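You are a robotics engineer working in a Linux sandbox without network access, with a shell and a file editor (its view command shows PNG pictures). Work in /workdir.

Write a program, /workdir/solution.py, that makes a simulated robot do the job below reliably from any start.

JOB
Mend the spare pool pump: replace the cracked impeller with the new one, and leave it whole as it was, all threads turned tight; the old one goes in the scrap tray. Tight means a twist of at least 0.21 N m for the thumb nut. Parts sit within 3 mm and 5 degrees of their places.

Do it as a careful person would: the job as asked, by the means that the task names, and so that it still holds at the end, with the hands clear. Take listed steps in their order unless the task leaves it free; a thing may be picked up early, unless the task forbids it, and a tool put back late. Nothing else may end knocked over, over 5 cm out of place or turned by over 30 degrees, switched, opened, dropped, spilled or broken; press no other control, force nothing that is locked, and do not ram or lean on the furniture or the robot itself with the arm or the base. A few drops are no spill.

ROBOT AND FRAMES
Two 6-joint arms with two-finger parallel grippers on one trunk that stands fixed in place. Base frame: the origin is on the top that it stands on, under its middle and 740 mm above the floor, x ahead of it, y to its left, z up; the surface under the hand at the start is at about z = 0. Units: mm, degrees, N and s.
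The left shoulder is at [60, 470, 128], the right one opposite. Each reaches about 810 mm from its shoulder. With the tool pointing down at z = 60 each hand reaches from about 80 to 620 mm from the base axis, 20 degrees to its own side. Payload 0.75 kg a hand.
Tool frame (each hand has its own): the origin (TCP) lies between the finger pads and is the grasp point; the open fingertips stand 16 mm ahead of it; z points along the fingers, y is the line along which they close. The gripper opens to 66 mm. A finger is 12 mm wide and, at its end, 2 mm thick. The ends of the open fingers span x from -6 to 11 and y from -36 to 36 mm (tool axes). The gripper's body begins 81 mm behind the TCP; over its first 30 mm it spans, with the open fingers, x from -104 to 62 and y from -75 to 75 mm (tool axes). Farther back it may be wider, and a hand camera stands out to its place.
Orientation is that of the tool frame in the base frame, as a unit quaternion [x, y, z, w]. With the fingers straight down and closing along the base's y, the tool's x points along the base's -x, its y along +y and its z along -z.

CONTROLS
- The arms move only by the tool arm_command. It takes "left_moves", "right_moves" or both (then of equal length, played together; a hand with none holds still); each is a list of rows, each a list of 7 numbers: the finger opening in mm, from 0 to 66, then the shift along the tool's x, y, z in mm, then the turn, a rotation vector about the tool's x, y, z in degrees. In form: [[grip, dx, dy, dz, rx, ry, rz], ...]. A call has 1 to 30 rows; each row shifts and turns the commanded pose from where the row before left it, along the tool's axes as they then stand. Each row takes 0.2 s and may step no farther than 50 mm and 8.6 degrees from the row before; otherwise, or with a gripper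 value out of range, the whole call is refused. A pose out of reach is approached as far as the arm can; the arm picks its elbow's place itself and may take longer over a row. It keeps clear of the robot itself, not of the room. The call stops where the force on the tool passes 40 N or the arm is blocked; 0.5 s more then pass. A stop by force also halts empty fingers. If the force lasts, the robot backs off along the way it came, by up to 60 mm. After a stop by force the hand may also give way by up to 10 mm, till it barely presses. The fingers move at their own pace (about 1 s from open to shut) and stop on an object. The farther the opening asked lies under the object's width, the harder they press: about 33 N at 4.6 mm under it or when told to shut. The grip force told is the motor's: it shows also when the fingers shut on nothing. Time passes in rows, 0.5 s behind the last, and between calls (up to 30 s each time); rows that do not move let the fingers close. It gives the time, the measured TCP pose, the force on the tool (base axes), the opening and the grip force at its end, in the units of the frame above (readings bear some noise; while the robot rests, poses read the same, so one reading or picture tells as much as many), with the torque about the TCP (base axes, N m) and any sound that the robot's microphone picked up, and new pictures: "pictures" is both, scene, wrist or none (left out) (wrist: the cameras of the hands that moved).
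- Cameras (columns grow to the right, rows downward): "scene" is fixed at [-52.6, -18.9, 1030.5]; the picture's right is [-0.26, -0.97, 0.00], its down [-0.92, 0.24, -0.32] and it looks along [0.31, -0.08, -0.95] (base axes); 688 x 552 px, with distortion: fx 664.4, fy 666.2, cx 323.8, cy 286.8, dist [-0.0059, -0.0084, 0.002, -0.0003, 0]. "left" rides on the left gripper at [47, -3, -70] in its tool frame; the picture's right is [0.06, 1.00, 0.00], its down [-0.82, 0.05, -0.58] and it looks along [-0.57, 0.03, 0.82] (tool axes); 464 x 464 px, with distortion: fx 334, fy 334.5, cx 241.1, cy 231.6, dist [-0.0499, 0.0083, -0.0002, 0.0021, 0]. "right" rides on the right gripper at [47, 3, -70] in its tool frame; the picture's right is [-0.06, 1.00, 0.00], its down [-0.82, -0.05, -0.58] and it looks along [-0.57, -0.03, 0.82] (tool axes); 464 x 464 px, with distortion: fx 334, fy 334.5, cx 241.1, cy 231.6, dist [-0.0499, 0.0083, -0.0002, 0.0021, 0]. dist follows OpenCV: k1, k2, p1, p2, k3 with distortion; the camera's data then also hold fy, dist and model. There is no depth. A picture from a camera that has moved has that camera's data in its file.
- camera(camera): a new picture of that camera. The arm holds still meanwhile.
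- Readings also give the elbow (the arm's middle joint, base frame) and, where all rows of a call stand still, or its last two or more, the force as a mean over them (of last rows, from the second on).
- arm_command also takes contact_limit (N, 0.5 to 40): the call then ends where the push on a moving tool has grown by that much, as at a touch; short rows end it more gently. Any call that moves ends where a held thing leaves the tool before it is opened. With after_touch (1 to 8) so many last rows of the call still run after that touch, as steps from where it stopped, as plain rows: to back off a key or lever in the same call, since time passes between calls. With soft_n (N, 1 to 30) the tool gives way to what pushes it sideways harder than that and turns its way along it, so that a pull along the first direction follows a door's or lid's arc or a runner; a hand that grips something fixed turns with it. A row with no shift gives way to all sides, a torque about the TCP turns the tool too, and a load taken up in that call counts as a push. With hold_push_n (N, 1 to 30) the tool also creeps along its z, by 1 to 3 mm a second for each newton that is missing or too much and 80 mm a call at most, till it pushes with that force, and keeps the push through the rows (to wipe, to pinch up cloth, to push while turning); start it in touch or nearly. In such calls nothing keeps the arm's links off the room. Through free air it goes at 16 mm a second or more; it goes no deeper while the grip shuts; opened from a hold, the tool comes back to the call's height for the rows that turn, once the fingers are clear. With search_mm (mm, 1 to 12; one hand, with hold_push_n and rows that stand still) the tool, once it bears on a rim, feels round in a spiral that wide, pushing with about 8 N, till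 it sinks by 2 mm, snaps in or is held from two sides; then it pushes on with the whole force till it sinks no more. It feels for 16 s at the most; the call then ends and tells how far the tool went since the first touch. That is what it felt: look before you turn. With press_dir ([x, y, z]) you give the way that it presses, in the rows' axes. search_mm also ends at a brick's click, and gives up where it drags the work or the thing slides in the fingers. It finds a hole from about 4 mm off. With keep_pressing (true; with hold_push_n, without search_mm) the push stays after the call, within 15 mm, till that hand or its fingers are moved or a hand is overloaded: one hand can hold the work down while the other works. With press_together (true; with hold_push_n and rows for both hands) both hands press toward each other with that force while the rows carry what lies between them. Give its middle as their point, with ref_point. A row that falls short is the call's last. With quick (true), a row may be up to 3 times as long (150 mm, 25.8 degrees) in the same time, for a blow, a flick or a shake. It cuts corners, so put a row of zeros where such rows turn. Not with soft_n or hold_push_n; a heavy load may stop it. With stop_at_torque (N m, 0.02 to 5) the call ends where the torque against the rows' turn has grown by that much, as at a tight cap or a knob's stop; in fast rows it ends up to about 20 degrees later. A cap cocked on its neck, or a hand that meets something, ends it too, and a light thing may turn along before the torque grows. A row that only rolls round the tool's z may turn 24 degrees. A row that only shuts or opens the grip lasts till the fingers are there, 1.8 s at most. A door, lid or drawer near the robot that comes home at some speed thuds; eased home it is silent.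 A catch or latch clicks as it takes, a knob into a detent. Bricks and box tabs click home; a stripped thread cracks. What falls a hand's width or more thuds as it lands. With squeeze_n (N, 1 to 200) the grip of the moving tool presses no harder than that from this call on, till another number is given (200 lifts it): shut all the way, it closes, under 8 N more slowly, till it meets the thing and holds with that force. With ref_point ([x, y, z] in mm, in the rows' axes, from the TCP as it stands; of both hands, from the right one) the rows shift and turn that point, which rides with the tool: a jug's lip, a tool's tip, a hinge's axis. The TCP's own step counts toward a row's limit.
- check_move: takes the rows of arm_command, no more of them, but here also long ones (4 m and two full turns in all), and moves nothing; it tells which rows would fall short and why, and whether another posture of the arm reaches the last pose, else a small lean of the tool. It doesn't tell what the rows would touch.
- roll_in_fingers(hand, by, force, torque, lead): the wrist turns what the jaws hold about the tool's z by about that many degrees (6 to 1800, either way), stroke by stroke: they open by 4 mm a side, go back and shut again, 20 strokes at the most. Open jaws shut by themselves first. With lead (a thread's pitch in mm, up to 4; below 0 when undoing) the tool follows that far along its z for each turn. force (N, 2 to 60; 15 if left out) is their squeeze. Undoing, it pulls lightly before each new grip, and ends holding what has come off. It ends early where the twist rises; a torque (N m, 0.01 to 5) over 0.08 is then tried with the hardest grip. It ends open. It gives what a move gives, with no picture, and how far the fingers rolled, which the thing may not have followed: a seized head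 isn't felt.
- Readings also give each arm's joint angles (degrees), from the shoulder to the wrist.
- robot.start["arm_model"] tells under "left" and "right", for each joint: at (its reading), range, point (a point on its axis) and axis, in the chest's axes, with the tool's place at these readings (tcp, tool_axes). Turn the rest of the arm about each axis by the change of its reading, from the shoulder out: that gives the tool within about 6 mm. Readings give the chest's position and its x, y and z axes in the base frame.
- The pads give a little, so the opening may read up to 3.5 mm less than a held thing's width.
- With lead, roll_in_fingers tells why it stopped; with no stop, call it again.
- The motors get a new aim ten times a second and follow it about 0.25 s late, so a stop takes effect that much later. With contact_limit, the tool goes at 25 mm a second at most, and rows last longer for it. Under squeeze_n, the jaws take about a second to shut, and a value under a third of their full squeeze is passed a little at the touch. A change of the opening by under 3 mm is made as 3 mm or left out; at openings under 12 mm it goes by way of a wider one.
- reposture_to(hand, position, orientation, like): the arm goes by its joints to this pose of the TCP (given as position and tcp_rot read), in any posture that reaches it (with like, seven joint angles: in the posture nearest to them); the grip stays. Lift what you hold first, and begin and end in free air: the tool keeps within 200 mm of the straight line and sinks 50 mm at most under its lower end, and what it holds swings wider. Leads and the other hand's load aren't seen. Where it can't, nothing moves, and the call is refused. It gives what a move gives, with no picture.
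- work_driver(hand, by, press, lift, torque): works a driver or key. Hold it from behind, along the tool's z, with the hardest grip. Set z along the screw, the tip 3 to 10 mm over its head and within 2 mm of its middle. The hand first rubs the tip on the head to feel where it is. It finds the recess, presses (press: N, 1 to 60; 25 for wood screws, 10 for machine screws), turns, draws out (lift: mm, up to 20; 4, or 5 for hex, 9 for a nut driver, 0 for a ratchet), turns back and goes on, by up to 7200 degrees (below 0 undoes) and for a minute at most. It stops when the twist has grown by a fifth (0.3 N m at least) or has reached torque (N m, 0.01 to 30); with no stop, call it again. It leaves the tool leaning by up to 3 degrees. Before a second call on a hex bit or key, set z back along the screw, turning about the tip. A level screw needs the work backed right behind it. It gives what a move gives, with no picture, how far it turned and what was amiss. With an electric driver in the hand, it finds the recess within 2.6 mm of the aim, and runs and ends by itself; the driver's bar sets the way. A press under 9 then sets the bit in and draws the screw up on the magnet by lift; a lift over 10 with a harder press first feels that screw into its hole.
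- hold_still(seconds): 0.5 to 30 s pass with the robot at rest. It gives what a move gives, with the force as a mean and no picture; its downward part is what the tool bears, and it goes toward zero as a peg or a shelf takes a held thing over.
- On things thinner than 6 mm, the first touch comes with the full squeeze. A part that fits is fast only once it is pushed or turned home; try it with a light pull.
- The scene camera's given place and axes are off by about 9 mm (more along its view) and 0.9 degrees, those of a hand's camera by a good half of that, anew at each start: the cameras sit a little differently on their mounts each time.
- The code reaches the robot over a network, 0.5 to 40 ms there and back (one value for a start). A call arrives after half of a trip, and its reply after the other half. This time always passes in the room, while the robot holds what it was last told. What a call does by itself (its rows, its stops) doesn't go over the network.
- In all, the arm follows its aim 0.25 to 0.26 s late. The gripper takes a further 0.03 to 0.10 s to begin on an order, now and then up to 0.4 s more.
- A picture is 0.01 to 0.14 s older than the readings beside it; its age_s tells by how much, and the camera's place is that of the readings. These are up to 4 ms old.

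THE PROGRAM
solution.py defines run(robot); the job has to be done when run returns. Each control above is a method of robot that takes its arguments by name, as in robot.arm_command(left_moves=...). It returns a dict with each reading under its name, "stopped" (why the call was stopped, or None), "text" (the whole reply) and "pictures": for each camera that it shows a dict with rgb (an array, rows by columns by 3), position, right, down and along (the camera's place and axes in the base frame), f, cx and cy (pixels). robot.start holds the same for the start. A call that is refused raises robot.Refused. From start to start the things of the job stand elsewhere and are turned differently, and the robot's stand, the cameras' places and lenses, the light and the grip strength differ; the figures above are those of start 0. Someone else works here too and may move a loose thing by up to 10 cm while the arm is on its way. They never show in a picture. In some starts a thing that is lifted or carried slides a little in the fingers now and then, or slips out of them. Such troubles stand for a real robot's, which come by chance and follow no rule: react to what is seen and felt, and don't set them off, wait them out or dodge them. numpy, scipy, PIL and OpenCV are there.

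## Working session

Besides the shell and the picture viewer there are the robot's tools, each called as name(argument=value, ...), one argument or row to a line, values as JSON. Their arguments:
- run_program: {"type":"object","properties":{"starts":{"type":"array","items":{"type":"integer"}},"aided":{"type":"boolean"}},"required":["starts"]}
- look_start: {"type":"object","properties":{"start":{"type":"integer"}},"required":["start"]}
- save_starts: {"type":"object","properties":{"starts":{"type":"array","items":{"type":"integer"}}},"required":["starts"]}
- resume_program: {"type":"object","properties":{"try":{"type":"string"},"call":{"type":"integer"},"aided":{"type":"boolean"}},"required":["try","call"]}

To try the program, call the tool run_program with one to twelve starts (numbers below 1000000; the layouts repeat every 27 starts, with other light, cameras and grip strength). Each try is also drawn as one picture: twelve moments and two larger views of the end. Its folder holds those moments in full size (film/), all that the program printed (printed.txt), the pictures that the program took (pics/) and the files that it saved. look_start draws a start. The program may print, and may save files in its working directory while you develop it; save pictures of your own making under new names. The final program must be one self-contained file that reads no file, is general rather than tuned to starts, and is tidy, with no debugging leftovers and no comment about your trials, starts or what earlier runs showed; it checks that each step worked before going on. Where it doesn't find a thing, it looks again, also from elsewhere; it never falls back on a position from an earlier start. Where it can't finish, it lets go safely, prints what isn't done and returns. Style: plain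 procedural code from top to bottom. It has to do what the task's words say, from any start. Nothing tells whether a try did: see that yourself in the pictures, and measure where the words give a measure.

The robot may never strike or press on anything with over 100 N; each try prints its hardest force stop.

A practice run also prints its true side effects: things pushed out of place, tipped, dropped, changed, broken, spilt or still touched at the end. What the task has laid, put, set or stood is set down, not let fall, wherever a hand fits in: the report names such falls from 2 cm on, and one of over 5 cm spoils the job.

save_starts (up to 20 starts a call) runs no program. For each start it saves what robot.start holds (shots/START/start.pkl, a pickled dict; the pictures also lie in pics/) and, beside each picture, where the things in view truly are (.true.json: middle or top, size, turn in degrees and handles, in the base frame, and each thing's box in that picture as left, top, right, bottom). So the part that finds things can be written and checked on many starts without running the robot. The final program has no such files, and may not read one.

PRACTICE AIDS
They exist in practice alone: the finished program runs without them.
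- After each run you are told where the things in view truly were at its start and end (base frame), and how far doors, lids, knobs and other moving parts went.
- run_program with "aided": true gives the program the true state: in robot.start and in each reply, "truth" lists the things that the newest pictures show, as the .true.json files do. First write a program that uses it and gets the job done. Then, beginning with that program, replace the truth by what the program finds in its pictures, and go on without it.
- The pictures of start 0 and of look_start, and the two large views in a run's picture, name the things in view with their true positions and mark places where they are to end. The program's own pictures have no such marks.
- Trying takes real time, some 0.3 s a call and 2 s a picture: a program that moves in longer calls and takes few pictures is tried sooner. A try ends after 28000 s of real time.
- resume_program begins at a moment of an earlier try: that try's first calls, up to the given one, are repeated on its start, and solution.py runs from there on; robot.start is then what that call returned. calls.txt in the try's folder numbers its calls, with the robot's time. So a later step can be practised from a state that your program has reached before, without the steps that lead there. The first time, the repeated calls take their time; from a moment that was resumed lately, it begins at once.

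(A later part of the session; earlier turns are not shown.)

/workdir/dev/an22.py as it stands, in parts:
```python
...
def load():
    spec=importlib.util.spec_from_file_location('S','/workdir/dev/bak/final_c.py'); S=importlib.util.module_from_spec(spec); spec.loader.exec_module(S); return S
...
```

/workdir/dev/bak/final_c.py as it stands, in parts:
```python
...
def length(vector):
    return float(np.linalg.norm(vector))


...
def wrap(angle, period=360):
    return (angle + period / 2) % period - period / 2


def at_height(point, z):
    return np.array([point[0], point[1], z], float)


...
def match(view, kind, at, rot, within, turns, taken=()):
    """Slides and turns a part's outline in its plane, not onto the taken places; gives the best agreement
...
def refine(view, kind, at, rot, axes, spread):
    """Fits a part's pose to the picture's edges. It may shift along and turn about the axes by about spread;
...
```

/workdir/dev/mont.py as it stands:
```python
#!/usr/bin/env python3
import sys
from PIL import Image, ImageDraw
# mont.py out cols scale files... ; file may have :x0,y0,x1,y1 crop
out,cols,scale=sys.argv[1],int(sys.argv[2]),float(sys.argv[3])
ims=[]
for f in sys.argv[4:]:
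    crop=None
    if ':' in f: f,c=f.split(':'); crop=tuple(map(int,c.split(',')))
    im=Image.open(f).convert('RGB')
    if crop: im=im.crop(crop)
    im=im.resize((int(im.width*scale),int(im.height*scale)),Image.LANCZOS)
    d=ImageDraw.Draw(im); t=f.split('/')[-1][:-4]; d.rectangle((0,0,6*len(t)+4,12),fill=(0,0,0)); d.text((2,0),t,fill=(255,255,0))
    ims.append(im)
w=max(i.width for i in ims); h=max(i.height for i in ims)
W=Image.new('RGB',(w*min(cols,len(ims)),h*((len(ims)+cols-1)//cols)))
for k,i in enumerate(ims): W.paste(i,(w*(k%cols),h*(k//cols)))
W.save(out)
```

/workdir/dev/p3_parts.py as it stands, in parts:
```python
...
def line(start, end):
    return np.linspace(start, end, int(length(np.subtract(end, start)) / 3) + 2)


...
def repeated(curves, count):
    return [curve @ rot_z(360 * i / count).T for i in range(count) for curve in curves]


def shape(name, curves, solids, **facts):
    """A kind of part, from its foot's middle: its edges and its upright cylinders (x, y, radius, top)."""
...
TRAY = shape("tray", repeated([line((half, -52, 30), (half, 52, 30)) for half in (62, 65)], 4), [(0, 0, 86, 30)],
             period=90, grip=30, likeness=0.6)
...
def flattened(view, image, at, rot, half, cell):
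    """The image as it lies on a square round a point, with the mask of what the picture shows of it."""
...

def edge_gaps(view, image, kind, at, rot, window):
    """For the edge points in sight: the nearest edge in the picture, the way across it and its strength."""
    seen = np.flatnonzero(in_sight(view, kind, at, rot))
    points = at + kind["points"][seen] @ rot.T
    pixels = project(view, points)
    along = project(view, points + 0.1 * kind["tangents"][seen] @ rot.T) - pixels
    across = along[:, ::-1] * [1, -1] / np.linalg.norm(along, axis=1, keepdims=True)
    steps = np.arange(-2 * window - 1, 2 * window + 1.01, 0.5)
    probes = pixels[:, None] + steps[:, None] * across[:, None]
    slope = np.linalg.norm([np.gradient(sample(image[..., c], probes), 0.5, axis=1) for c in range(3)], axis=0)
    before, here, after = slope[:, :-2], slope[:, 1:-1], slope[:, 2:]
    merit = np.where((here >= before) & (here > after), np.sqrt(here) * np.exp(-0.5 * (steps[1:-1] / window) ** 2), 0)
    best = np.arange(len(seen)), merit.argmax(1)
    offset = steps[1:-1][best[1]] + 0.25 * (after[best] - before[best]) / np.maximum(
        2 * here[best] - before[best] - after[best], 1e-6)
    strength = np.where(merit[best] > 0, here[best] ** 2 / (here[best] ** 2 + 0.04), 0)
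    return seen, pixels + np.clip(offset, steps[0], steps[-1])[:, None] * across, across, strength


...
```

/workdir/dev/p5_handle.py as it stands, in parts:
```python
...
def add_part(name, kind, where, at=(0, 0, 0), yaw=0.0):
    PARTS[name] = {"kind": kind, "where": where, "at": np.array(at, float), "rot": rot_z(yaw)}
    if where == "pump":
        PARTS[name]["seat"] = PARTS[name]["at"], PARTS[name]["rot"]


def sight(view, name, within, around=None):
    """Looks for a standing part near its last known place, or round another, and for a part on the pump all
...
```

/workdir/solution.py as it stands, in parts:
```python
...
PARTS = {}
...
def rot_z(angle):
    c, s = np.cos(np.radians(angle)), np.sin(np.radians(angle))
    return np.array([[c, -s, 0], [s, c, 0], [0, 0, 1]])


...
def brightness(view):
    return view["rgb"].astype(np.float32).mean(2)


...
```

```bash
cd /workdir/dev; export OMP_NUM_THREADS=1; for p in "dict(K=5)" "dict(K=9)" "dict(SAT=0.05)" "dict(SAT=0.12)" "dict(blur=0.4)" "dict(K=5,SAT=0.05)"; do echo $p; python3 an25.py "$p" q | sed 's/np.float64//g'; done
cat > an26.py <<'E'
import sys,glob,pickle,os,importlib.util
import numpy as np
sys.dont_write_bytecode=True
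spec=importlib.util.spec_from_file_location('S','/workdir/dev/bak/final_c.py'); S=importlib.util.module_from_spec(spec); spec.loader.exec_module(S)
def ev(f):
    views,JOB=pickle.load(open(f,'rb')); n=os.path.basename(f)[:-4]; K=S.IMPELLER; res=[]
    for v in views[:8]:
        count=int(K['period']/3.7); turns=S.wrap(np.arange(count)*K['period']/count,K['period'])
        sc,at,rot=S.match(v,K,S.at_height(v['at'],0),np.eye(3),260,turns)
        at2,rot2,q=S.refine(v,K,at,rot,np.eye(3),np.array([2,2,1.5,.01,.01,3]))
        res.append((sc,q,at2,os.path.basename(v['file'])[:-4]))
    true=max(res,key=lambda r:r[0])[2]
    return [(n,r[3],r[0],r[1],S.length((r[2]-true)[:2])) for r in res]
if __name__=='__main__':
    from multiprocessing import Pool
    with Pool(2) as p: R=sum(p.map(ev,sorted(glob.glob('/tmp/ev/*.pkl'))),[])
    for n in sorted({r[0] for r in R},key=int):
        print(n,' | '.join('%s s%.2f q%.2f d%.0f'%(r[1][:3],r[2],r[3],r[4]) for r in R if r[0]==n and r[4]<25))
    print('false, highest:',[(r[0],r[1],round(float(r[2]),2),round(r[3],2)) for r in sorted([r for r in R if r[4]>=25],key=lambda r:-r[2])[:6]])
E
python3 an26.py
```

```text
dict(K=5)
whole in view: n 114, lowest [0.16 0.38 0.39 0.44 0.45] worst off [  2.3   2.5 350.2]
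false, highest: [('97', '073_right', 0.29, 327), ('81', '536_left', 0.29, 365), ('86', '074_right', 0.29, 133), ('89', '071_right', 0.28, 278), ('505050', '074_right', 0.27, 331), ('730477', '068_right', 0.27, 335)]
dict(K=9)
whole in view: n 112, lowest [0.21 0.37 0.38 0.44 0.47] worst off [  3.3  10.2 379.3]
false, highest: [('92', '072_right', 0.41, 13), ('99', '092_right', 0.37, 13), ('93', '072_right', 0.36, 14), ('101', '069_right', 0.35, 340), ('97', '073_right', 0.35, 327), ('103', '033_left', 0.34, 369)]
dict(SAT=0.05)
whole in view: n 111, lowest [0.23 0.42 0.43 0.5  0.54] worst off [  2.5   2.5 379.3]
false, highest: [('84', '070_right', 0.47, 13), ('99', '070_right', 0.46, 14), ('92', '072_right', 0.46, 13), ('388123', '069_right', 0.46, 13), ('82', '069_right', 0.44, 12), ('918273', '067_right', 0.39, 334)]
dict(SAT=0.12)
whole in view: n 114, lowest [0.16 0.35 0.35 0.4  0.41] worst off [  2.4   2.5 334.2]
false, highest: [('92', '072_right', 0.39, 16), ('99', '092_right', 0.35, 13), ('81', '536_left', 0.28, 364), ('103', '033_left', 0.27, 370), ('96', '033_left', 0.27, 371), ('97', '073_right', 0.27, 327)]
dict(blur=0.4)
whole in view: n 111, lowest [0.19 0.42 0.47 0.53 0.58] worst off [  2.7   2.9 250.9]
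false, highest: [('92', '072_right', 0.44, 15), ('107', '069_right', 0.38, 14), ('99', '092_right', 0.38, 15), ('97', '073_right', 0.37, 328), ('81', '536_left', 0.37, 365), ('83', '034_left', 0.37, 367)]
dict(K=5,SAT=0.05)
whole in view: n 113, lowest [0.19 0.42 0.42 0.5  0.51] worst off [  2.5   3.  354.5]
false, highest: [('87', '072_right', 0.43, 12), ('730477', '068_right', 0.38, 334), ('99', '092_right', 0.38, 15), ('505050', '074_right', 0.36, 331), ('83', '034_left', 0.36, 366), ('101', '069_right', 0.36, 340)]
81 029 s0.74 q0.84 d1 | 067 s0.77 q0.82 d0 | 069 s0.65 q0.80 d1 | 072 s0.25 q0.37 d12
82 029 s0.59 q0.71 d3 | 031 s0.47 q0.49 d3 | 034 s0.63 q0.66 d3 | 067 s0.66 q0.83 d0
83 029 s0.73 q0.83 d0 | 032 s0.44 q0.86 d1 | 070 s0.71 q0.79 d3 | 073 s0.67 q0.80 d4
84 029 s0.67 q0.76 d2 | 068 s0.75 q0.81 d0 | 070 s0.61 q0.75 d2 | 073 s0.19 q0.30 d13
85 031 s0.71 q0.83 d5 | 034 s0.65 q0.81 d3 | 070 s0.74 q0.84 d0 | 072 s0.63 q0.85 d2
86 031 s0.70 q0.84 d1 | 069 s0.76 q0.82 d0 | 071 s0.65 q0.82 d1 | 074 s0.69 q0.84 d2
87 031 s0.64 q0.81 d2 | 069 s0.65 q0.80 d2 | 072 s0.66 q0.84 d0 | 074 s0.59 q0.81 d2
88 029 s0.70 q0.82 d0 | 068 s0.54 q0.81 d1 | 070 s0.66 q0.85 d1 | 073 s0.63 q0.82 d1
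89 031 s0.74 q0.83 d2 | 033 s0.45 q0.84 d3 | 069 s0.76 q0.86 d0 | 071 s0.54 q0.84 d2 | 074 s0.28 q0.37 d14
90 030 s0.69 q0.87 d3 | 069 s0.78 q0.81 d0 | 071 s0.66 q0.74 d2 | 073 s0.67 q0.74 d2
91 029 s0.75 q0.83 d0 | 032 s0.30 q0.53 d0 | 034 s0.63 q0.81 d0 | 068 s0.74 q0.84 d1
92 032 s0.69 q0.80 d0 | 070 s0.62 q0.71 d2 | 072 s0.62 q0.66 d2 | 074 s0.66 q0.73 d2
93 031 s0.69 q0.79 d1 | 034 s0.28 q0.61 d3 | 070 s0.74 q0.80 d0 | 072 s0.62 q0.76 d1 | 075 s0.62 q0.73 d1
94 029 s0.66 q0.79 d0 | 070 s0.63 q0.74 d2 | 073 s0.64 q0.72 d4
95 029 s0.71 q0.78 d2 | 067 s0.72 q0.84 d0 | 069 s0.66 q0.81 d2 | 072 s0.52 q0.77 d1
96 069 s0.57 q0.82 d2 | 071 s0.72 q0.83 d1 | 074 s0.77 q0.85 d0 | 076 s0.68 q0.84 d1
97 031 s0.71 q0.83 d2 | 033 s0.22 q0.67 d4 | 069 s0.76 q0.86 d0 | 071 s0.68 q0.83 d1 | 073 s0.38 q0.42 d8
98 029 s0.68 q0.82 d1 | 068 s0.73 q0.85 d0 | 070 s0.65 q0.82 d1 | 073 s0.62 q0.86 d1
99 029 s0.74 q0.80 d0 | 068 s0.67 q0.80 d2 | 070 s0.66 q0.82 d1 | 073 s0.32 q0.42 d12
100 029 s0.73 q0.82 d0 | 067 s0.62 q0.82 d1 | 069 s0.68 q0.81 d2
101 031 s0.68 q0.82 d2 | 069 s0.23 q0.94 d1 | 071 s0.69 q0.84 d1 | 074 s0.69 q0.80 d0
102 031 s0.67 q0.81 d0 | 069 s0.69 q0.70 d0 | 071 s0.64 q0.66 d1 | 073 s0.66 q0.71 d1
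103 069 s0.69 q0.88 d1 | 071 s0.71 q0.85 d1 | 074 s0.75 q0.86 d0 | 076 s0.67 q0.88 d2
104 029 s0.70 q0.84 d2 | 032 s0.72 q0.79 d0 | 034 s0.72 q0.82 d2 | 068 s0.70 q0.85 d2
105 031 s0.67 q0.77 d2 | 069 s0.76 q0.84 d0 | 071 s0.65 q0.82 d1 | 074 s0.46 q0.85 d1
106 029 s0.71 q0.78 d2 | 032 s0.56 q0.77 d2 | 068 s0.72 q0.76 d0 | 070 s0.61 q0.70 d1 | 073 s0.43 q0.42 d5
107 029 s0.64 q0.74 d1 | 067 s0.72 q0.79 d0 | 069 s0.66 q0.81 d1 | 072 s0.65 q0.77 d2
5021 029 s0.69 q0.78 d3 | 068 s0.75 q0.86 d0 | 070 s0.66 q0.82 d5 | 073 s0.64 q0.84 d4
18844 029 s0.69 q0.80 d3 | 068 s0.74 q0.82 d0 | 070 s0.65 q0.82 d1
60313 069 s0.59 q0.76 d2 | 071 s0.64 q0.74 d2 | 074 s0.65 q0.74 d0 | 076 s0.60 q0.73 d2
142857 029 s0.67 q0.79 d1 | 068 s0.70 q0.67 d0 | 070 s0.63 q0.62 d1 | 073 s0.31 q0.36 d5
271009 029 s0.76 q0.87 d0 | 032 s0.28 q0.55 d0 | 034 s0.70 q0.84 d1 | 068 s0.73 q0.86 d3 | 070 s0.27 q0.76 d3
388123 029 s0.69 q0.69 d3 | 031 s0.49 q0.63 d3 | 067 s0.71 q0.83 d0 | 069 s0.64 q0.80 d1 | 072 s0.26 q0.42 d6
505050 071 s0.68 q0.85 d1 | 074 s0.74 q0.87 d0 | 076 s0.66 q0.83 d0
730477 029 s0.72 q0.76 d0 | 068 s0.66 q0.83 d1 | 070 s0.67 q0.83 d1
918273 029 s0.70 q0.80 d0 | 031 s0.41 q0.69 d1 | 067 s0.70 q0.82 d0 | 069 s0.63 q0.77 d1
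false, highest: [('87', '077_right', 0.35, 0.48), ('102', '076_right', 0.34, 0.39), ('99', '032_left', 0.33, 0.31), ('94', '032_left', 0.32, 0.33), ('84', '032_left', 0.31, 0.32), ('98', '032_left', 0.31, 0.29)]
```

```bash
cd /workdir/dev; mkdir -p bak/pre_d && cp p[0-7]_*.py bak/pre_d/; grep -n "TRAY\|\"name\"\]\|scrap tray" p[1-7]_*.py; grep -n "^def sight" -A4 p[1-7]_*.py; grep -n "^def is_red" -B3 -A5 p[1-7]_*.py
```

```text
p3_parts.py:55:TRAY = shape("tray", repeated([line((half, -52, 30), (half, 52, 30)) for half in (62, 65)], 4), [(0, 0, 86, 30)],
p7_job.py:20:        add_part("scrap tray", TRAY, "lost")
p7_job.py:57:        park(robot, hand, name, nearer_hand(PARTS["scrap tray"]["at"]) if name == "old impeller" else hand)
p7_job.py:62:    part, tray = PARTS[name], PARTS["scrap tray"]
p7_job.py:64:        search(robot, "scrap tray")
p7_job.py:73:            set_down(robot, hand, name, *best_turn(hand, name, at_height(tray["at"], 4), "scrap tray")[1])
p7_job.py:135:         + [(find, name, "find the %s") for name in ("new impeller", "scrap tray")]
p7_job.py:137:         + [(scrap, "old impeller", "put the %s in the scrap tray")]
p5_handle.py:14:def sight(view, name, within, around=None):
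p5_handle.py-15-    """Looks for a standing part near its last known place, or round another, and for a part on the pump all
p5_handle.py-16-    along its guides; takes the pose, if it is there."""
p5_handle.py-17-    part, kind = PARTS[name], PARTS[name]["kind"]
p5_handle.py-18-    at, rot = part["at"] if around is None else at_height(around, 0), rot_z(bearing(part["rot"][:, 0]))
p5_handle.py-39-    return True
p5_handle.py-40-
p5_handle.py-41-
p5_handle.py:42:def is_red(view, at, rot):
p5_handle.py-43-    points = at + ring(9, 19) @ rot.T
p5_handle.py-44-    return np.median(sample(redness(view), project(view, points))) > 0.3
p5_handle.py-45-
p5_handle.py-46-
p5_handle.py-47-def turn_to_pipe(views, part):
```

```bash
cd /workdir/dev; python3 - <<'E'
s=open('p3_parts.py').read()
old='''TRAY = shape("tray", repeated([line((half, -52, 30), (half, 52, 30)) for half in (62, 65)], 4), [(0, 0, 86, 30)],
             period=90, grip=30, likeness=0.6)
'''
new='''TRAY = {"name": "tray", "radius": 86.0, "height": 30.0, "rim": 63.5, "likeness": 0.43}
'''
assert s.count(old)==1; s=s.replace(old,new)
old='def edge_gaps('
new='''def match_rim(view, within):
    """Slides and turns the tray's rim, a thin light line, under the camera; gives the best agreement (0 to 1),
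    place and rotation."""
    cell = 1.4
    size, span = int(TRAY["radius"] / cell) + 3, int(within / cell)
    image = cv2.GaussianBlur(np.log(brightness(view) + 15), (0, 0), 0.7)
    flat, clear = flattened(view, image, at_height(view["at"], TRAY["height"]), np.eye(3), size + span, cell)
    ridges = cv2.morphologyEx(flat, cv2.MORPH_TOPHAT, cv2.getStructuringElement(cv2.MORPH_ELLIPSE, (5, 5)))
    ridges, found = np.minimum(ridges / 0.08, 1) * clear, []
    for turn in np.arange(-45, 45, 1.5):
        pattern = np.zeros((2 * size + 1, 2 * size + 1), np.float32)
        for half, weight in ((TRAY["rim"], 1), (TRAY["rim"] - 5.5, -0.5), (TRAY["rim"] + 5.5, -0.5)):
            points = np.concatenate(repeated([np.linspace((half, -50, 0), (half, 50, 0), 60)], 4))
            spots = np.round(points @ rot_z(turn).T / cell).astype(int) + size
            np.add.at(pattern, (spots[:, 1], spots[:, 0]), weight / len(points))
        _, score, _, corner = cv2.minMaxLoc(cv2.matchTemplate(ridges, pattern, cv2.TM_CCORR))
        found.append((score, corner, turn))
    score, corner, turn = max(found)
    return score, at_height(view["at"][:2] + cell * (np.array(corner) - span), 0), rot_z(turn)


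def edge_gaps('''
assert s.count(old)==1; s=s.replace(old,new); open('p3_parts.py','w').write(s)
s=open('p5_handle.py').read()
old='''    part, kind = PARTS[name], PARTS[name]["kind"]
    at, rot = part["at"] if around is None'''
new='''    part, kind = PARTS[name], PARTS[name]["kind"]
    if kind is TRAY:
        score, at, rot = match_rim(view, within)
        if score >= kind["likeness"]:
            part["at"], part["rot"] = at, rot
        return score >= kind["likeness"]
    at, rot = part["at"] if around is None'''
assert s.count(old)==1; s=s.replace(old,new); open('p5_handle.py','w').write(s)
E
./final.py; diff bak/final_c.py ../solution.py
cat > an27.py <<'E'
import sys,glob,pickle,os,importlib.util
import numpy as np
sys.dont_write_bytecode=True
spec=importlib.util.spec_from_file_location('S','/workdir/solution.py'); S=importlib.util.module_from_spec(spec); spec.loader.exec_module(S)
def ev(f):
    views,JOB=pickle.load(open(f,'rb')); n=os.path.basename(f)[:-4]; res=[]
    for i,v in enumerate(views):
        S.add_part('scrap tray',S.TRAY,'lost')
        if S.sight(v,'scrap tray',260,v['at']): res.append((i,S.PARTS['scrap tray']['at']))
    mid=np.median([r[1] for r in res],0)
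    return n,sum(r[0]<8 for r in res),sum(r[0]>=8 for r in res),round(max(S.length(r[1]-mid) for r in res),1),np.round((mid-JOB['pump'])@S.rot_z(JOB['yaw']))[:2]
if __name__=='__main__':
    from multiprocessing import Pool
    with Pool(2) as p:
        for r in p.map(ev,sorted(glob.glob('/tmp/ev/*.pkl'))): print(*r,end=' ; ')
E
OMP_NUM_THREADS=1 python3 an27.py
```

```text
unused: ['run']
undefined: set()
unused locals match {'score'}
1686 lines; longest 120 False False
575,576c575
< TRAY = shape("tray", repeated([line((half, -52, 30), (half, 52, 30)) for half in (62, 65)], 4), [(0, 0, 86, 30)],
<              period=90, grip=30, likeness=0.6)
---
> TRAY = {"name": "tray", "radius": 86.0, "height": 30.0, "rim": 63.5, "likeness": 0.43}
656a656,676
> def match_rim(view, within):
>     """Slides and turns the tray's rim, a thin light line, under the camera; gives the best agreement (0 to 1),
>     place and rotation."""
>     cell = 1.4
>     size, span = int(TRAY["radius"] / cell) + 3, int(within / cell)
>     image = cv2.GaussianBlur(np.log(brightness(view) + 15), (0, 0), 0.7)
>     flat, clear = flattened(view, image, at_height(view["at"], TRAY["height"]), np.eye(3), size + span, cell)
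>     ridges = cv2.morphologyEx(flat, cv2.MORPH_TOPHAT, cv2.getStructuringElement(cv2.MORPH_ELLIPSE, (5, 5)))
>     ridges, found = np.minimum(ridges / 0.08, 1) * clear, []
>     for turn in np.arange(-45, 45, 1.5):
>         pattern = np.zeros((2 * size + 1, 2 * size + 1), np.float32)
>         for half, weight in ((TRAY["rim"], 1), (TRAY["rim"] - 5.5, -0.5), (TRAY["rim"] + 5.5, -0.5)):
>             points = np.concatenate(repeated([np.linspace((half, -50, 0), (half, 50, 0), 60)], 4))
>             spots = np.round(points @ rot_z(turn).T / cell).astype(int) + size
>             np.add.at(pattern, (spots[:, 1], spots[:, 0]), weight / len(points))
>         _, score, _, corner = cv2.minMaxLoc(cv2.matchTemplate(ridges, pattern, cv2.TM_CCORR))
>         found.append((score, corner, turn))
>     score, corner, turn = max(found)
>     return score, at_height(view["at"][:2] + cell * (np.array(corner) - span), 0), rot_z(turn)
> 
> 
1011a1032,1036
>     if kind is TRAY:
>         score, at, rot = match_rim(view, within)
>         if score >= kind["likeness"]:
>             part["at"], part["rot"] = at, rot
>         return score >= kind["likeness"]
100 3 2 1.0 [ -20. -348.] ; 101 2 2 1.1 [ -19. -350.] ; 102 3 2 9.4 [ -20. -349.] ; 103 1 2 0.9 [ -19. -350.] ; 104 3 2 2.1 [-145. -234.] ; 105 2 2 1.9 [ -23. -351.] ; 106 2 2 1.1 [ -22. -351.] ; 107 2 2 0.8 [ -21. -351.] ; 142857 2 7 1.4 [ -23. -350.] ; 18844 3 3 1.0 [ -19. -349.] ; 271009 3 2 3.3 [ -21. -350.] ; 388123 3 2 1.6 [ -22. -350.] ; 5021 3 2 3.9 [ -28. -351.] ; 505050 1 2 1.1 [ -20. -351.] ; 60313 1 2 0.7 [ -17. -350.] ; 730477 3 2 1.2 [ -18. -350.] ; 81 3 2 1.8 [ -21. -351.] ; 82 2 2 0.7 [ -20. -349.] ; 83 2 2 1.2 [ -18. -350.] ; 84 2 2 2.3 [ -17. -349.] ; 85 2 2 0.9 [ -24. -349.] ; 86 1 2 0.4 [ -19. -349.] ; 87 2 2 1.6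 [ -18. -348.] ; 88 3 2 1.3 [ -22. -350.] ; 89 2 2 1.0 [ -22. -351.] ; 90 1 2 1.8 [ -24. -351.] ; 91 3 2 3.7 [ -24. -350.] ; 918273 3 2 2.0 [ -19. -349.] ; 92 2 2 2.0 [ -19. -349.] ; 93 2 2 1.0 [ -20. -350.] ; 94 3 2 3.4 [ -23. -351.] ; 95 3 2 2.3 [ -23. -349.] ; 96 1 2 0.8 [ -18. -351.] ; 97 1 2 0.9 [ -20. -349.] ; 98 3 2 1.6 [ -21. -350.] ; 99 3 3 2.0 [ -20. -351.] ; 
```

```bash
cd /workdir; cp solution.py dev/bak/final_d.py; python3 -m py_compile solution.py; rm -rf __pycache__; python3 -c "print([n%27 for n in (108,109,110,111,112,113,114,115,116,117,118,119)])"
```

```text
[0, 1, 2, 3, 4, 5, 6, 7, 8, 9, 10, 11]
```

run_program(
  starts=[108,109,110,111,112,113,114,115,116,117,118,119],
)

```text
start 108: the program ran to its end; ended at 1352 s after 831 calls; force stops 0; side effects: none; picture: runs/074_start108/film.png
truly, at the start (base frame, mm): new impeller middle [168.0, -18.0, 16.0], turned -116.0 degrees; pump diffuser middle [277.0, 106.0, 161.0], turned -90.0 degrees; pump housing middle [264.0, 106.0, 181.0], turned -90.0 degrees; thumb nut middle [232.0, 152.0, 202.0], turned -90.0 degrees; thumb nut middle [323.0, 152.0, 202.0], turned -90.0 degrees; thumb nut middle [232.0, 61.0, 202.0], turned -90.0 degrees; thumb nut middle [323.0, 61.0, 202.0], turned -90.0 degrees; cracked impeller middle [277.0, 106.0, 158.0], turned -90.0 degrees; spare scrap top [257.0, -244.0, 4.0], turned -90.0 degrees; scrap tray middle [257.0, -244.0, 15.0], turned -90.0 degrees; leaflet middle [478.0, -194.0, 133.0], turned -95.0 degrees
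truly, at the end (base frame, mm): pump diffuser middle [277.0, 107.0, 161.0], turned -90.0 degrees; pump housing middle [264.0, 106.0, 181.0], turned -90.0 degrees; thumb nut middle [232.0, 152.0, 202.0], turned 30.0 degrees; thumb nut middle [323.0, 152.0, 202.0], turned 6.0 degrees; thumb nut middle [232.0, 61.0, 202.0], turned -18.0 degrees; thumb nut middle [323.0, 61.0, 202.0], turned 9.0 degrees; cracked impeller middle [257.0, -244.0, 20.0], turned -91.0 degrees; spare scrap top [257.0, -244.0, 4.0], turned -90.0 degrees; scrap tray middle [257.0, -244.0, 15.0], turned -90.0 degrees; leaflet middle [478.0, -194.0, 133.0], turned -95.0 degrees
Mishap: the old impeller isn't where it was.
The first nut is tight, at about 0.42 N m.
The third nut is tight, at about 0.42 N m.
The second nut is tight, at about 0.47 N m.
The fourth nut is tight, at about 0.41 N m.
The pump is mended.

start 109: the program ran to its end; ended at 1538 s after 902 calls; force stops 0; side effects: none; picture: runs/074_start109/film.png
truly, at the start (base frame, mm): new impeller middle [200.0, 110.0, 16.0], turned 84.0 degrees; pump diffuser middle [348.0, 106.0, 161.0], turned -90.0 degrees; pump housing middle [334.0, 106.0, 181.0], turned -90.0 degrees; thumb nut middle [303.0, 152.0, 202.0], turned -90.0 degrees; thumb nut middle [394.0, 152.0, 202.0], turned -90.0 degrees; thumb nut middle [303.0, 61.0, 202.0], turned -90.0 degrees; thumb nut middle [394.0, 61.0, 202.0], turned -90.0 degrees; spare scrap top [328.0, -244.0, 4.0], turned -90.0 degrees; scrap tray middle [328.0, -244.0, 15.0], turned -90.0 degrees
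truly, at the end (base frame, mm): pump diffuser middle [348.0, 107.0, 161.0], turned -90.0 degrees; pump housing middle [334.0, 106.0, 181.0], turned -90.0 degrees; thumb nut middle [303.0, 152.0, 202.0], turned 12.0 degrees; thumb nut middle [394.0, 152.0, 202.0], turned -51.0 degrees; thumb nut middle [303.0, 61.0, 202.0], turned -1.0 degrees; thumb nut middle [394.0, 61.0, 202.0], turned 47.0 degrees; cracked impeller middle [326.0, -244.0, 20.0], turned 125.0 degrees; spare scrap top [328.0, -244.0, 4.0], turned -90.0 degrees; scrap tray middle [328.0, -244.0, 15.0], turned -90.0 degrees
The first nut is tight, at about 0.44 N m.
The third nut is tight, at about 0.44 N m.
The second nut is tight, at about 0.39 N m.
The fourth nut is tight, at about 0.48 N m.
The pump is mended.

start 110: the program ran to its end; ended at 1773 s after 1025 calls; force stops 0; side effects: none; picture: runs/074_start110/film.png
truly, at the start (base frame, mm): new impeller middle [264.0, -77.0, 16.0], turned -75.0 degrees; pump housing middle [370.0, 71.0, 181.0], turned -90.0 degrees; thumb nut middle [338.0, 116.0, 202.0], turned -90.0 degrees; thumb nut middle [429.0, 116.0, 202.0], turned -90.0 degrees; thumb nut middle [338.0, 25.0, 202.0], turned -90.0 degrees; thumb nut middle [429.0, 25.0, 202.0], turned -90.0 degrees; spare scrap top [363.0, -279.0, 4.0], turned -90.0 degrees; scrap tray middle [363.0, -279.0, 15.0], turned -90.0 degrees
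truly, at the end (base frame, mm): pump housing middle [369.0, 71.0, 181.0], turned -90.0 degrees; thumb nut middle [338.0, 116.0, 202.0], turned -4.0 degrees; thumb nut middle [429.0, 116.0, 202.0], turned 2.0 degrees; thumb nut middle [338.0, 25.0, 202.0], turned -7.0 degrees; thumb nut middle [429.0, 25.0, 202.0], turned -118.0 degrees; cracked impeller middle [362.0, -272.0, 20.0], turned -179.0 degrees; spare scrap top [363.0, -279.0, 4.0], turned -90.0 degrees; scrap tray middle [363.0, -279.0, 15.0], turned -90.0 degrees
The first nut is tight, at about 0.39 N m.
The third nut is tight, at about 0.39 N m.
The second nut is tight, at about 0.44 N m.
The fourth nut is tight, at about 0.44 N m.
The pump is mended.

start 111: the program ran to its end; ended at 1675 s after 985 calls; force stops 0; side effects: none; picture: runs/074_start111/film.png
truly, at the start (base frame, mm): new impeller middle [212.0, -18.0, 16.0], turned 155.0 degrees; pump diffuser middle [348.0, 106.0, 161.0], turned -90.0 degrees; pump housing middle [334.0, 106.0, 181.0], turned -90.0 degrees; thumb nut middle [303.0, 152.0, 202.0], turned -90.0 degrees; thumb nut middle [394.0, 152.0, 202.0], turned -90.0 degrees; thumb nut middle [303.0, 61.0, 202.0], turned -90.0 degrees; thumb nut middle [394.0, 61.0, 202.0], turned -90.0 degrees; spare scrap top [328.0, -244.0, 4.0], turned -90.0 degrees; scrap tray middle [328.0, -244.0, 15.0], turned -90.0 degrees; leaflet middle [549.0, -198.0, 133.0], turned -103.0 degrees
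truly, at the end (base frame, mm): pump diffuser middle [348.0, 105.0, 161.0], turned -90.0 degrees; pump housing middle [334.0, 107.0, 181.0], turned -90.0 degrees; thumb nut middle [303.0, 152.0, 202.0], turned 16.0 degrees; thumb nut middle [394.0, 152.0, 202.0], turned -56.0 degrees; thumb nut middle [303.0, 61.0, 202.0], turned 8.0 degrees; thumb nut middle [394.0, 61.0, 202.0], turned 27.0 degrees; cracked impeller middle [326.0, -243.0, 20.0], turned 37.0 degrees; spare scrap top [328.0, -244.0, 4.0], turned -90.0 degrees; scrap tray middle [328.0, -244.0, 15.0], turned -90.0 degrees; leaflet middle [549.0, -198.0, 133.0], turned -103.0 degrees
Mishap: the old impeller doesn't come down on its place.
Mishap: the right hand was stopped on its way (stopped in row 5 (right hand): the held thing left the tool; the commanded pose is now the measured one).
The first nut is tight, at about 0.48 N m.
The third nut is tight, at about 0.38 N m.
The second nut is tight, at about 0.48 N m.
The fourth nut is tight, at about 0.40 N m.
The pump is mended.

start 112: the program ran to its end; ended at 1833 s after 1084 calls; force stops 0; side effects: none; picture: runs/074_start112/film.png
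truly, at the start (base frame, mm): new impeller middle [203.0, 17.0, 16.0], turned -28.0 degrees; pump housing middle [370.0, 71.0, 181.0], turned -90.0 degrees; thumb nut middle [338.0, 116.0, 202.0], turned -90.0 degrees; thumb nut middle [429.0, 116.0, 202.0], turned -90.0 degrees; thumb nut middle [338.0, 25.0, 202.0], turned -90.0 degrees; thumb nut middle [429.0, 25.0, 202.0], turned -90.0 degrees; spare scrap top [363.0, -279.0, 4.0], turned -90.0 degrees; scrap tray middle [363.0, -279.0, 15.0], turned -90.0 degrees
truly, at the end (base frame, mm): pump diffuser middle [383.0, 71.0, 161.0], turned -90.0 degrees; pump housing middle [370.0, 71.0, 181.0], turned -90.0 degrees; thumb nut middle [338.0, 116.0, 202.0], turned 35.0 degrees; thumb nut middle [429.0, 116.0, 202.0], turned -16.0 degrees; thumb nut middle [338.0, 25.0, 202.0], turned 31.0 degrees; thumb nut middle [429.0, 25.0, 202.0], turned -109.0 degrees; cracked impeller middle [362.0, -279.0, 20.0], turned -142.0 degrees; spare scrap top [363.0, -279.0, 4.0], turned -90.0 degrees; scrap tray middle [363.0, -279.0, 15.0], turned -90.0 degrees
The first nut is tight, at about 0.50 N m.
The third nut is tight, at about 0.48 N m.
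The second nut is tight, at about 0.39 N m.
The fourth nut is tight, at about 0.45 N m.
The pump is mended.

start 113: the program ran to its end; ended at 1662 s after 1043 calls; force stops 0; side effects: none; picture: runs/074_start113/film.png
truly, at the start (base frame, mm): new impeller middle [190.0, -68.0, 16.0], turned -46.0 degrees; pump diffuser middle [348.0, -35.0, 161.0], turned -90.0 degrees; pump housing middle [334.0, -35.0, 181.0], turned -90.0 degrees; thumb nut middle [303.0, 10.0, 202.0], turned -90.0 degrees; thumb nut middle [394.0, 10.0, 202.0], turned -90.0 degrees; thumb nut middle [303.0, -81.0, 202.0], turned -90.0 degrees; thumb nut middle [394.0, -81.0, 202.0], turned -90.0 degrees; spare scrap top [328.0, -385.0, 4.0], turned -90.0 degrees; leaflet middle [528.0, -317.0, 133.0], turned -98.0 degrees; scrap tray middle [328.0, -385.0, 15.0], turned -90.0 degrees
truly, at the end (base frame, mm): new impeller middle [348.0, -35.0, 158.0], turned -148.0 degrees; pump diffuser middle [348.0, -36.0, 161.0], turned -90.0 degrees; pump housing middle [334.0, -35.0, 181.0], turned -90.0 degrees; thumb nut middle [303.0, 10.0, 202.0], turned -41.0 degrees; thumb nut middle [394.0, 10.0, 202.0], turned 23.0 degrees; thumb nut middle [303.0, -81.0, 202.0], turned -65.0 degrees; thumb nut middle [394.0, -81.0, 202.0], turned 17.0 degrees; cracked impeller middle [319.0, -386.0, 20.0], turned -52.0 degrees; spare scrap top [328.0, -385.0, 4.0], turned -90.0 degrees; scrap tray middle [328.0, -385.0, 15.0], turned -90.0 degrees; leaflet middle [528.0, -317.0, 133.0], turned -98.0 degrees
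The first nut is tight, at about 0.48 N m.
The third nut is tight, at about 0.40 N m.
The second nut is tight, at about 0.42 N m.
The fourth nut is tight, at about 0.44 N m.
The pump is mended.

start 114: the program ran to its end; ended at 1753 s after 1035 calls; force stops 0; side effects: none; picture: runs/074_start114/film.png
truly, at the start (base frame, mm): new impeller middle [111.0, -115.0, 16.0], turned 162.0 degrees; pump housing middle [264.0, 35.0, 181.0], turned -90.0 degrees; thumb nut middle [232.0, 81.0, 202.0], turned -90.0 degrees; thumb nut middle [323.0, 81.0, 202.0], turned -90.0 degrees; thumb nut middle [232.0, -10.0, 202.0], turned -90.0 degrees; thumb nut middle [323.0, -10.0, 202.0], turned -90.0 degrees; spare scrap top [257.0, -315.0, 4.0], turned -90.0 degrees; leaflet middle [492.0, -287.0, 133.0], turned -82.0 degrees; scrap tray middle [257.0, -315.0, 15.0], turned -90.0 degrees
truly, at the end (base frame, mm): pump diffuser middle [278.0, 36.0, 161.0], turned -150.0 degrees; pump housing middle [263.0, 36.0, 181.0], turned -90.0 degrees; thumb nut middle [232.0, 81.0, 202.0], turned 25.0 degrees; thumb nut middle [323.0, 81.0, 202.0], turned -30.0 degrees; thumb nut middle [232.0, -10.0, 202.0], turned 19.0 degrees; thumb nut middle [323.0, -10.0, 202.0], turned 104.0 degrees; cracked impeller middle [251.0, -311.0, 20.0], turned -4.0 degrees; spare scrap top [257.0, -315.0, 4.0], turned -90.0 degrees; scrap tray middle [257.0, -315.0, 15.0], turned -90.0 degrees; leaflet middle [492.0, -287.0, 133.0], turned -82.0 degrees
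Mishap: the left hand was stopped on its way (stopped in row 5 (left hand): the held thing left the tool; the commanded pose is now the measured one).
The first nut is tight, at about 0.44 N m.
The third nut is tight, at about 0.41 N m.
The second nut is tight, at about 0.44 N m.
The fourth nut is tight, at about 0.39 N m.
The pump is mended.

start 115: the program ran to its end; ended at 1584 s after 968 calls; force stops 0; side effects: none; picture: runs/074_start115/film.png
truly, at the start (base frame, mm): new impeller middle [268.0, -30.0, 16.0], turned -119.0 degrees; pump diffuser middle [348.0, 106.0, 161.0], turned -90.0 degrees; pump housing middle [334.0, 106.0, 181.0], turned -90.0 degrees; thumb nut middle [303.0, 152.0, 202.0], turned -90.0 degrees; thumb nut middle [394.0, 152.0, 202.0], turned -90.0 degrees; thumb nut middle [303.0, 61.0, 202.0], turned -90.0 degrees; thumb nut middle [394.0, 61.0, 202.0], turned -90.0 degrees; spare scrap top [328.0, -244.0, 4.0], turned -90.0 degrees; scrap tray middle [328.0, -244.0, 15.0], turned -90.0 degrees
truly, at the end (base frame, mm): pump diffuser middle [348.0, 107.0, 161.0], turned -90.0 degrees; pump housing middle [335.0, 106.0, 181.0], turned -90.0 degrees; thumb nut middle [303.0, 152.0, 202.0], turned 22.0 degrees; thumb nut middle [394.0, 152.0, 202.0], turned 3.0 degrees; thumb nut middle [303.0, 61.0, 202.0], turned -3.0 degrees; thumb nut middle [394.0, 61.0, 202.0], turned 6.0 degrees; cracked impeller middle [326.0, -245.0, 20.0], turned 173.0 degrees; spare scrap top [328.0, -244.0, 4.0], turned -90.0 degrees; scrap tray middle [328.0, -244.0, 15.0], turned -90.0 degrees
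The first nut is tight, at about 0.41 N m.
The third nut is tight, at about 0.50 N m.
The second nut is tight, at about 0.41 N m.
The fourth nut is tight, at about 0.41 N m.
The pump is mended.

start 116: the program ran to its end; ended at 1953 s after 1147 calls; force stops 0; side effects: none; picture: runs/074_start116/film.png
truly, at the start (base frame, mm): new impeller middle [192.0, 2.0, 16.0], turned 160.0 degrees; pump housing middle [370.0, 71.0, 181.0], turned -90.0 degrees; thumb nut middle [338.0, 116.0, 202.0], turned -90.0 degrees; thumb nut middle [429.0, 116.0, 202.0], turned -90.0 degrees; thumb nut middle [338.0, 25.0, 202.0], turned -90.0 degrees; thumb nut middle [429.0, 25.0, 202.0], turned -90.0 degrees; spare scrap top [363.0, -279.0, 4.0], turned -90.0 degrees; scrap tray middle [363.0, -279.0, 15.0], turned -90.0 degrees
truly, at the end (base frame, mm): pump diffuser middle [383.0, 71.0, 161.0], turned -90.0 degrees; pump housing middle [369.0, 71.0, 181.0], turned -90.0 degrees; thumb nut middle [338.0, 116.0, 202.0], turned -46.0 degrees; thumb nut middle [429.0, 116.0, 202.0], turned -17.0 degrees; thumb nut middle [338.0, 25.0, 202.0], turned 22.0 degrees; thumb nut middle [429.0, 25.0, 202.0], turned -121.0 degrees; cracked impeller middle [367.0, -287.0, 20.0], turned -172.0 degrees; spare scrap top [363.0, -279.0, 4.0], turned -90.0 degrees; scrap tray middle [363.0, -279.0, 15.0], turned -90.0 degrees
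The first nut is tight, at about 0.39 N m.
Mishap: the third nut isn't where it was.
The third nut is tight, at about 0.43 N m.
Mishap: the second nut doesn't go in.
The second nut is tight, at about 0.41 N m.
The fourth nut is tight, at about 0.45 N m.
The pump is mended.

start 117: the program ran to its end; ended at 2089 s after 1165 calls; force stops 0; side effects: none; picture: runs/074_start117/film.png
truly, at the start (base frame, mm): new impeller middle [146.0, -81.0, 16.0], turned 54.0 degrees; pump housing middle [334.0, 35.0, 181.0], turned -90.0 degrees; thumb nut middle [303.0, 81.0, 202.0], turned -90.0 degrees; thumb nut middle [394.0, 81.0, 202.0], turned -90.0 degrees; thumb nut middle [303.0, -10.0, 202.0], turned -90.0 degrees; thumb nut middle [394.0, -10.0, 202.0], turned -90.0 degrees; spare scrap top [328.0, -315.0, 4.0], turned -90.0 degrees; scrap tray middle [328.0, -315.0, 15.0], turned -90.0 degrees; leaflet middle [540.0, -297.0, 133.0], turned -75.0 degrees
truly, at the end (base frame, mm): pump diffuser middle [348.0, 36.0, 161.0], turned -90.0 degrees; pump housing middle [334.0, 36.0, 181.0], turned -90.0 degrees; thumb nut middle [303.0, 81.0, 202.0], turned 4.0 degrees; thumb nut middle [394.0, 81.0, 202.0], turned -5.0 degrees; thumb nut middle [303.0, -10.0, 202.0], turned -14.0 degrees; thumb nut middle [394.0, -10.0, 202.0], turned -71.0 degrees; cracked impeller middle [331.0, -317.0, 20.0], turned 50.0 degrees; spare scrap top [328.0, -315.0, 4.0], turned -90.0 degrees; scrap tray middle [328.0, -315.0, 15.0], turned -90.0 degrees; leaflet middle [540.0, -297.0, 133.0], turned -75.0 degrees
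Mishap: the new impeller isn't where it was.
The first nut is tight, at about 0.41 N m.
Mishap: the third nut doesn't get tight.
The third nut is tight, at about 0.40 N m.
The second nut is tight, at about 0.39 N m.
The fourth nut is tight, at about 0.42 N m.
The pump is mended.

start 118: the program ran to its end; ended at 1568 s after 926 calls; force stops 0; side effects: none; picture: runs/074_start118/film.png
truly, at the start (base frame, mm): new impeller middle [203.0, 47.0, 16.0], turned 132.0 degrees; pump diffuser middle [348.0, 106.0, 161.0], turned -90.0 degrees; pump housing middle [334.0, 106.0, 181.0], turned -90.0 degrees; thumb nut middle [303.0, 152.0, 202.0], turned -90.0 degrees; thumb nut middle [394.0, 152.0, 202.0], turned -90.0 degrees; thumb nut middle [303.0, 61.0, 202.0], turned -90.0 degrees; thumb nut middle [394.0, 61.0, 202.0], turned -90.0 degrees; spare scrap top [328.0, -244.0, 4.0], turned -90.0 degrees; scrap tray middle [328.0, -244.0, 15.0], turned -90.0 degrees
truly, at the end (base frame, mm): pump diffuser middle [348.0, 107.0, 161.0], turned -90.0 degrees; pump housing middle [334.0, 106.0, 181.0], turned -90.0 degrees; thumb nut middle [303.0, 152.0, 202.0], turned 16.0 degrees; thumb nut middle [394.0, 152.0, 202.0], turned -56.0 degrees; thumb nut middle [303.0, 61.0, 202.0], turned 12.0 degrees; thumb nut middle [394.0, 61.0, 202.0], turned -17.0 degrees; cracked impeller middle [328.0, -245.0, 20.0], turned -153.0 degrees; spare scrap top [328.0, -244.0, 4.0], turned -90.0 degrees; scrap tray middle [328.0, -244.0, 15.0], turned -90.0 degrees
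The first nut is tight, at about 0.48 N m.
The third nut is tight, at about 0.55 N m.
The second nut is tight, at about 0.45 N m.
The fourth nut is tight, at about 0.39 N m.
The pump is mended.

start 119: the program ran to its end; ended at 1535 s after 905 calls; force stops 0; side effects: none; picture: runs/074_start119/film.png
truly, at the start (base frame, mm): new impeller middle [192.0, -68.0, 16.0], turned 140.0 degrees; pump diffuser middle [348.0, 106.0, 161.0], turned -90.0 degrees; pump housing middle [334.0, 106.0, 181.0], turned -90.0 degrees; thumb nut middle [303.0, 152.0, 202.0], turned -90.0 degrees; thumb nut middle [394.0, 152.0, 202.0], turned -90.0 degrees; thumb nut middle [303.0, 61.0, 202.0], turned -90.0 degrees; thumb nut middle [394.0, 61.0, 202.0], turned -90.0 degrees; spare scrap top [328.0, -244.0, 4.0], turned -90.0 degrees; scrap tray middle [328.0, -244.0, 15.0], turned -90.0 degrees; leaflet middle [525.0, -217.0, 133.0], turned -77.0 degrees
truly, at the end (base frame, mm): pump diffuser middle [348.0, 107.0, 161.0], turned -90.0 degrees; pump housing middle [334.0, 107.0, 181.0], turned -90.0 degrees; thumb nut middle [303.0, 152.0, 202.0], turned -39.0 degrees; thumb nut middle [394.0, 152.0, 202.0], turned -10.0 degrees; thumb nut middle [303.0, 61.0, 202.0], turned 2.0 degrees; thumb nut middle [394.0, 61.0, 202.0], turned 25.0 degrees; cracked impeller middle [324.0, -240.0, 20.0], turned -107.0 degrees; spare scrap top [328.0, -244.0, 4.0], turned -90.0 degrees; scrap tray middle [328.0, -244.0, 15.0], turned -90.0 degrees; leaflet middle [525.0, -217.0, 133.0], turned -77.0 degrees
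The first nut is tight, at about 0.39 N m.
The third nut is tight, at about 0.39 N m.
The second nut is tight, at about 0.39 N m.
The fourth nut is tight, at about 0.42 N m.
The pump is mended.
```

```bash
cd /workdir/runs/074_start114; python3 - <<'E'
import glob,json,os
fs=sorted([f for f in glob.glob('pics/*.json') if 'scene' not in f],key=lambda f:int(os.path.basename(f).split('_')[0]))
import numpy as np
for f in fs:
    n=int(os.path.basename(f).split('_')[0])
    if 280<n<620:
        j=json.load(open(f)); print(os.path.basename(f)[:-5],j['position'],round(np.degrees(np.arctan2(j['right'][1],j['right'][0]))))
E
grep -rn "diffuser" /workdir/shots/108/pics/*.true.json /workdir/shots/81/pics/000_scene.true.json 2>/dev/null | head -3 | cut -c1-600; python3 - <<'E'
import json
j=json.load(open('/workdir/shots/81/pics/000_scene.true.json'))
for t in (j if isinstance(j,list) else j.get('things',j)): print(t)
E
```

```text
292_right [133.0, -247.8, 131.7] 177
311_right [137.8, -253.8, 115.2] 177
314_left [247.7, 80.1, 322.4] 32
319_left [248.5, 77.5, 280.9] 33
323_left [249.5, 79.5, 351.2] 32
325_left [161.0, 256.8, 180.1] 66
342_left [161.1, 257.1, 183.1] 65
345_left [251.7, 74.3, 287.1] 32
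349_left [252.1, 70.8, 257.6] 33
355_left [254.2, 73.9, 285.6] 33
360_left [330.6, 79.9, 482.6] -121
362_left [349.8, 167.4, 446.3] -47
364_left [186.6, 204.6, 415.2] 32
367_left [131.1, 50.8, 450.3] 112
371_right [322.1, -33.1, 467.3] -57
373_right [342.9, -116.8, 425.8] -133
375_right [195.4, -132.0, 410.1] 148
377_right [119.4, -11.3, 427.9] 68
386_left [286.4, 29.7, 405.3] 159
388_left [419.9, 268.1, 153.6] 69
405_left [415.9, 265.7, 137.9] 70
408_left [249.4, 75.4, 269.7] 32
412_left [252.3, 71.3, 245.0] 33
419_left [253.3, 71.5, 268.9] 33
422_left [145.5, 59.7, 142.9] -134
440_left [144.1, 59.8, 128.1] -134
446_right [222.1, -353.5, 404.7] -75
448_right [150.7, 53.3, 128.5] -135
453_right [148.5, 53.8, 100.0] -136
459_right [149.2, 51.5, 105.6] -135
462_right [215.4, -334.7, 140.3] 118
480_right [213.7, -337.3, 132.0] 118
483_right [225.5, -359.7, 402.5] -77
487_left [105.5, -66.7, 128.7] 1
491_left [110.8, -67.4, 104.3] 2
497_left [110.6, -65.2, 106.9] 2
500_left [237.7, 70.5, 270.7] 49
514_left [237.9, 69.8, 251.7] 50
530_left [239.0, 68.4, 267.7] 51
532_left [452.4, 297.5, 143.7] 10
537_left [452.2, 296.2, 117.3] 9
544_left [449.7, 298.1, 125.2] 10
546_left [251.0, 71.5, 289.8] 36
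564_left [250.3, 74.0, 284.5] 36
566_left [160.2, 253.7, 180.3] 70
571_left [159.1, 248.9, 141.8] 71
575_left [158.2, 254.5, 153.5] 71
577_left [244.4, 81.8, 364.3] 37
606_left [245.2, 77.9, 292.8] 38
618_left [245.7, 80.9, 332.5] 38
/workdir/shots/81/pics/000_scene.true.json:1:{"time_s": 0.0, "things": [{"name": "new impeller", "centre": [168.0, -18.0, 16.0], "size": [80.0, 80.0, 31.0], "yaw": -116.0, "tilt": 0, "foot_top_z": [0.0, 31.0], "box": [303, 474, 370, 525]}, {"name": "pump diffuser", "centre": [277.0, 106.0, 161.0], "size": [92.0, 92.0, 46.0], "yaw": -90.0, "tilt": 0, "foot_top_z": [138.0, 184.0]}, {"name": "pump housing", "centre": [264.0, 106.0, 181.0], "size": [109.0, 136.0, 86.0], "yaw": -90.0, "tilt": 0, "foot_top_z": [138.0, 224.0], "box": [110, 341, 261, 465]}, {"name": "thumb nut", "centre": [232.0, 152.
{'name': 'new impeller', 'centre': [168.0, -18.0, 16.0], 'size': [80.0, 80.0, 31.0], 'yaw': -116.0, 'tilt': 0, 'foot_top_z': [0.0, 31.0], 'box': [303, 474, 370, 525]}
{'name': 'pump diffuser', 'centre': [277.0, 106.0, 161.0], 'size': [92.0, 92.0, 46.0], 'yaw': -90.0, 'tilt': 0, 'foot_top_z': [138.0, 184.0]}
{'name': 'pump housing', 'centre': [264.0, 106.0, 181.0], 'size': [109.0, 136.0, 86.0], 'yaw': -90.0, 'tilt': 0, 'foot_top_z': [138.0, 224.0], 'box': [110, 341, 261, 465]}
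{'name': 'thumb nut', 'centre': [232.0, 152.0, 202.0], 'size': [30.0, 30.0, 19.0], 'yaw': -90.0, 'tilt': 0, 'foot_top_z': [192.0, 211.0], 'box': [172, 386, 205, 416]}
{'name': 'thumb nut', 'centre': [323.0, 152.0, 202.0], 'size': [30.0, 30.0, 19.0], 'yaw': -90.0, 'tilt': 0, 'foot_top_z': [192.0, 211.0], 'box': [101, 363, 134, 391]}
{'name': 'thumb nut', 'centre': [232.0, 61.0, 202.0], 'size': [30.0, 30.0, 19.0], 'yaw': -90.0, 'tilt': 0, 'foot_top_z': [192.0, 211.0], 'box': [232, 349, 261, 375]}
{'name': 'thumb nut', 'centre': [323.0, 61.0, 202.0], 'size': [30.0, 30.0, 19.0], 'yaw': -90.0, 'tilt': 0, 'foot_top_z': [192.0, 211.0], 'box': [166, 331, 194, 345]}
{'name': 'cracked impeller', 'centre': [277.0, 106.0, 158.0], 'size': [80.0, 80.0, 31.0], 'yaw': -90.0, 'tilt': 0, 'foot_top_z': [142.0, 173.0]}
{'name': 'spare scrap', 'top': [257.0, -244.0, 4.0], 'size': [124.0, 124.0], 'yaw': -90.0}
{'name': 'scrap tray', 'centre': [257.0, -244.0, 15.0], 'size': [130.0, 130.0, 30.0], 'yaw': -90.0, 'tilt': 0, 'foot_top_z': [0.0, 30.0], 'box': [302, 357, 414, 428]}
{'name': 'leaflet', 'centre': [478.0, -194.0, 133.0], 'size': [420.0, 193.0, 265.0], 'yaw': -95.0, 'tilt': 0, 'foot_top_z': [0.0, 265.0], 'box': [72, 187, 343, 434]}
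```

```bash
cd /workdir/runs/074_start114/pics; python3 /workdir/dev/mont.py /workdir/pics/m.png 4 0.95 349_left.png 355_left.png 360_left.png 364_left.png 386_left.png 388_left.png 405_left.png 564_left.png; python3 - <<'E'
import glob
from PIL import Image
# the leaflet, large
f=sorted(glob.glob('/workdir/runs/074_start114/pics/*_right.png'))
print(len(f))
E
sed -n 352,360p /workdir/runs/074_start114/calls.txt
```

```text
49
352 773.4 s arm_command
353 774.3 s arm_command
354 775.7 s arm_command
355 776.4 s arm_command
356 780.8 s arm_command
357 781.6 s arm_command
358 783.0 s arm_command
359 783.9 s arm_command
360 785.7 s arm_command
```

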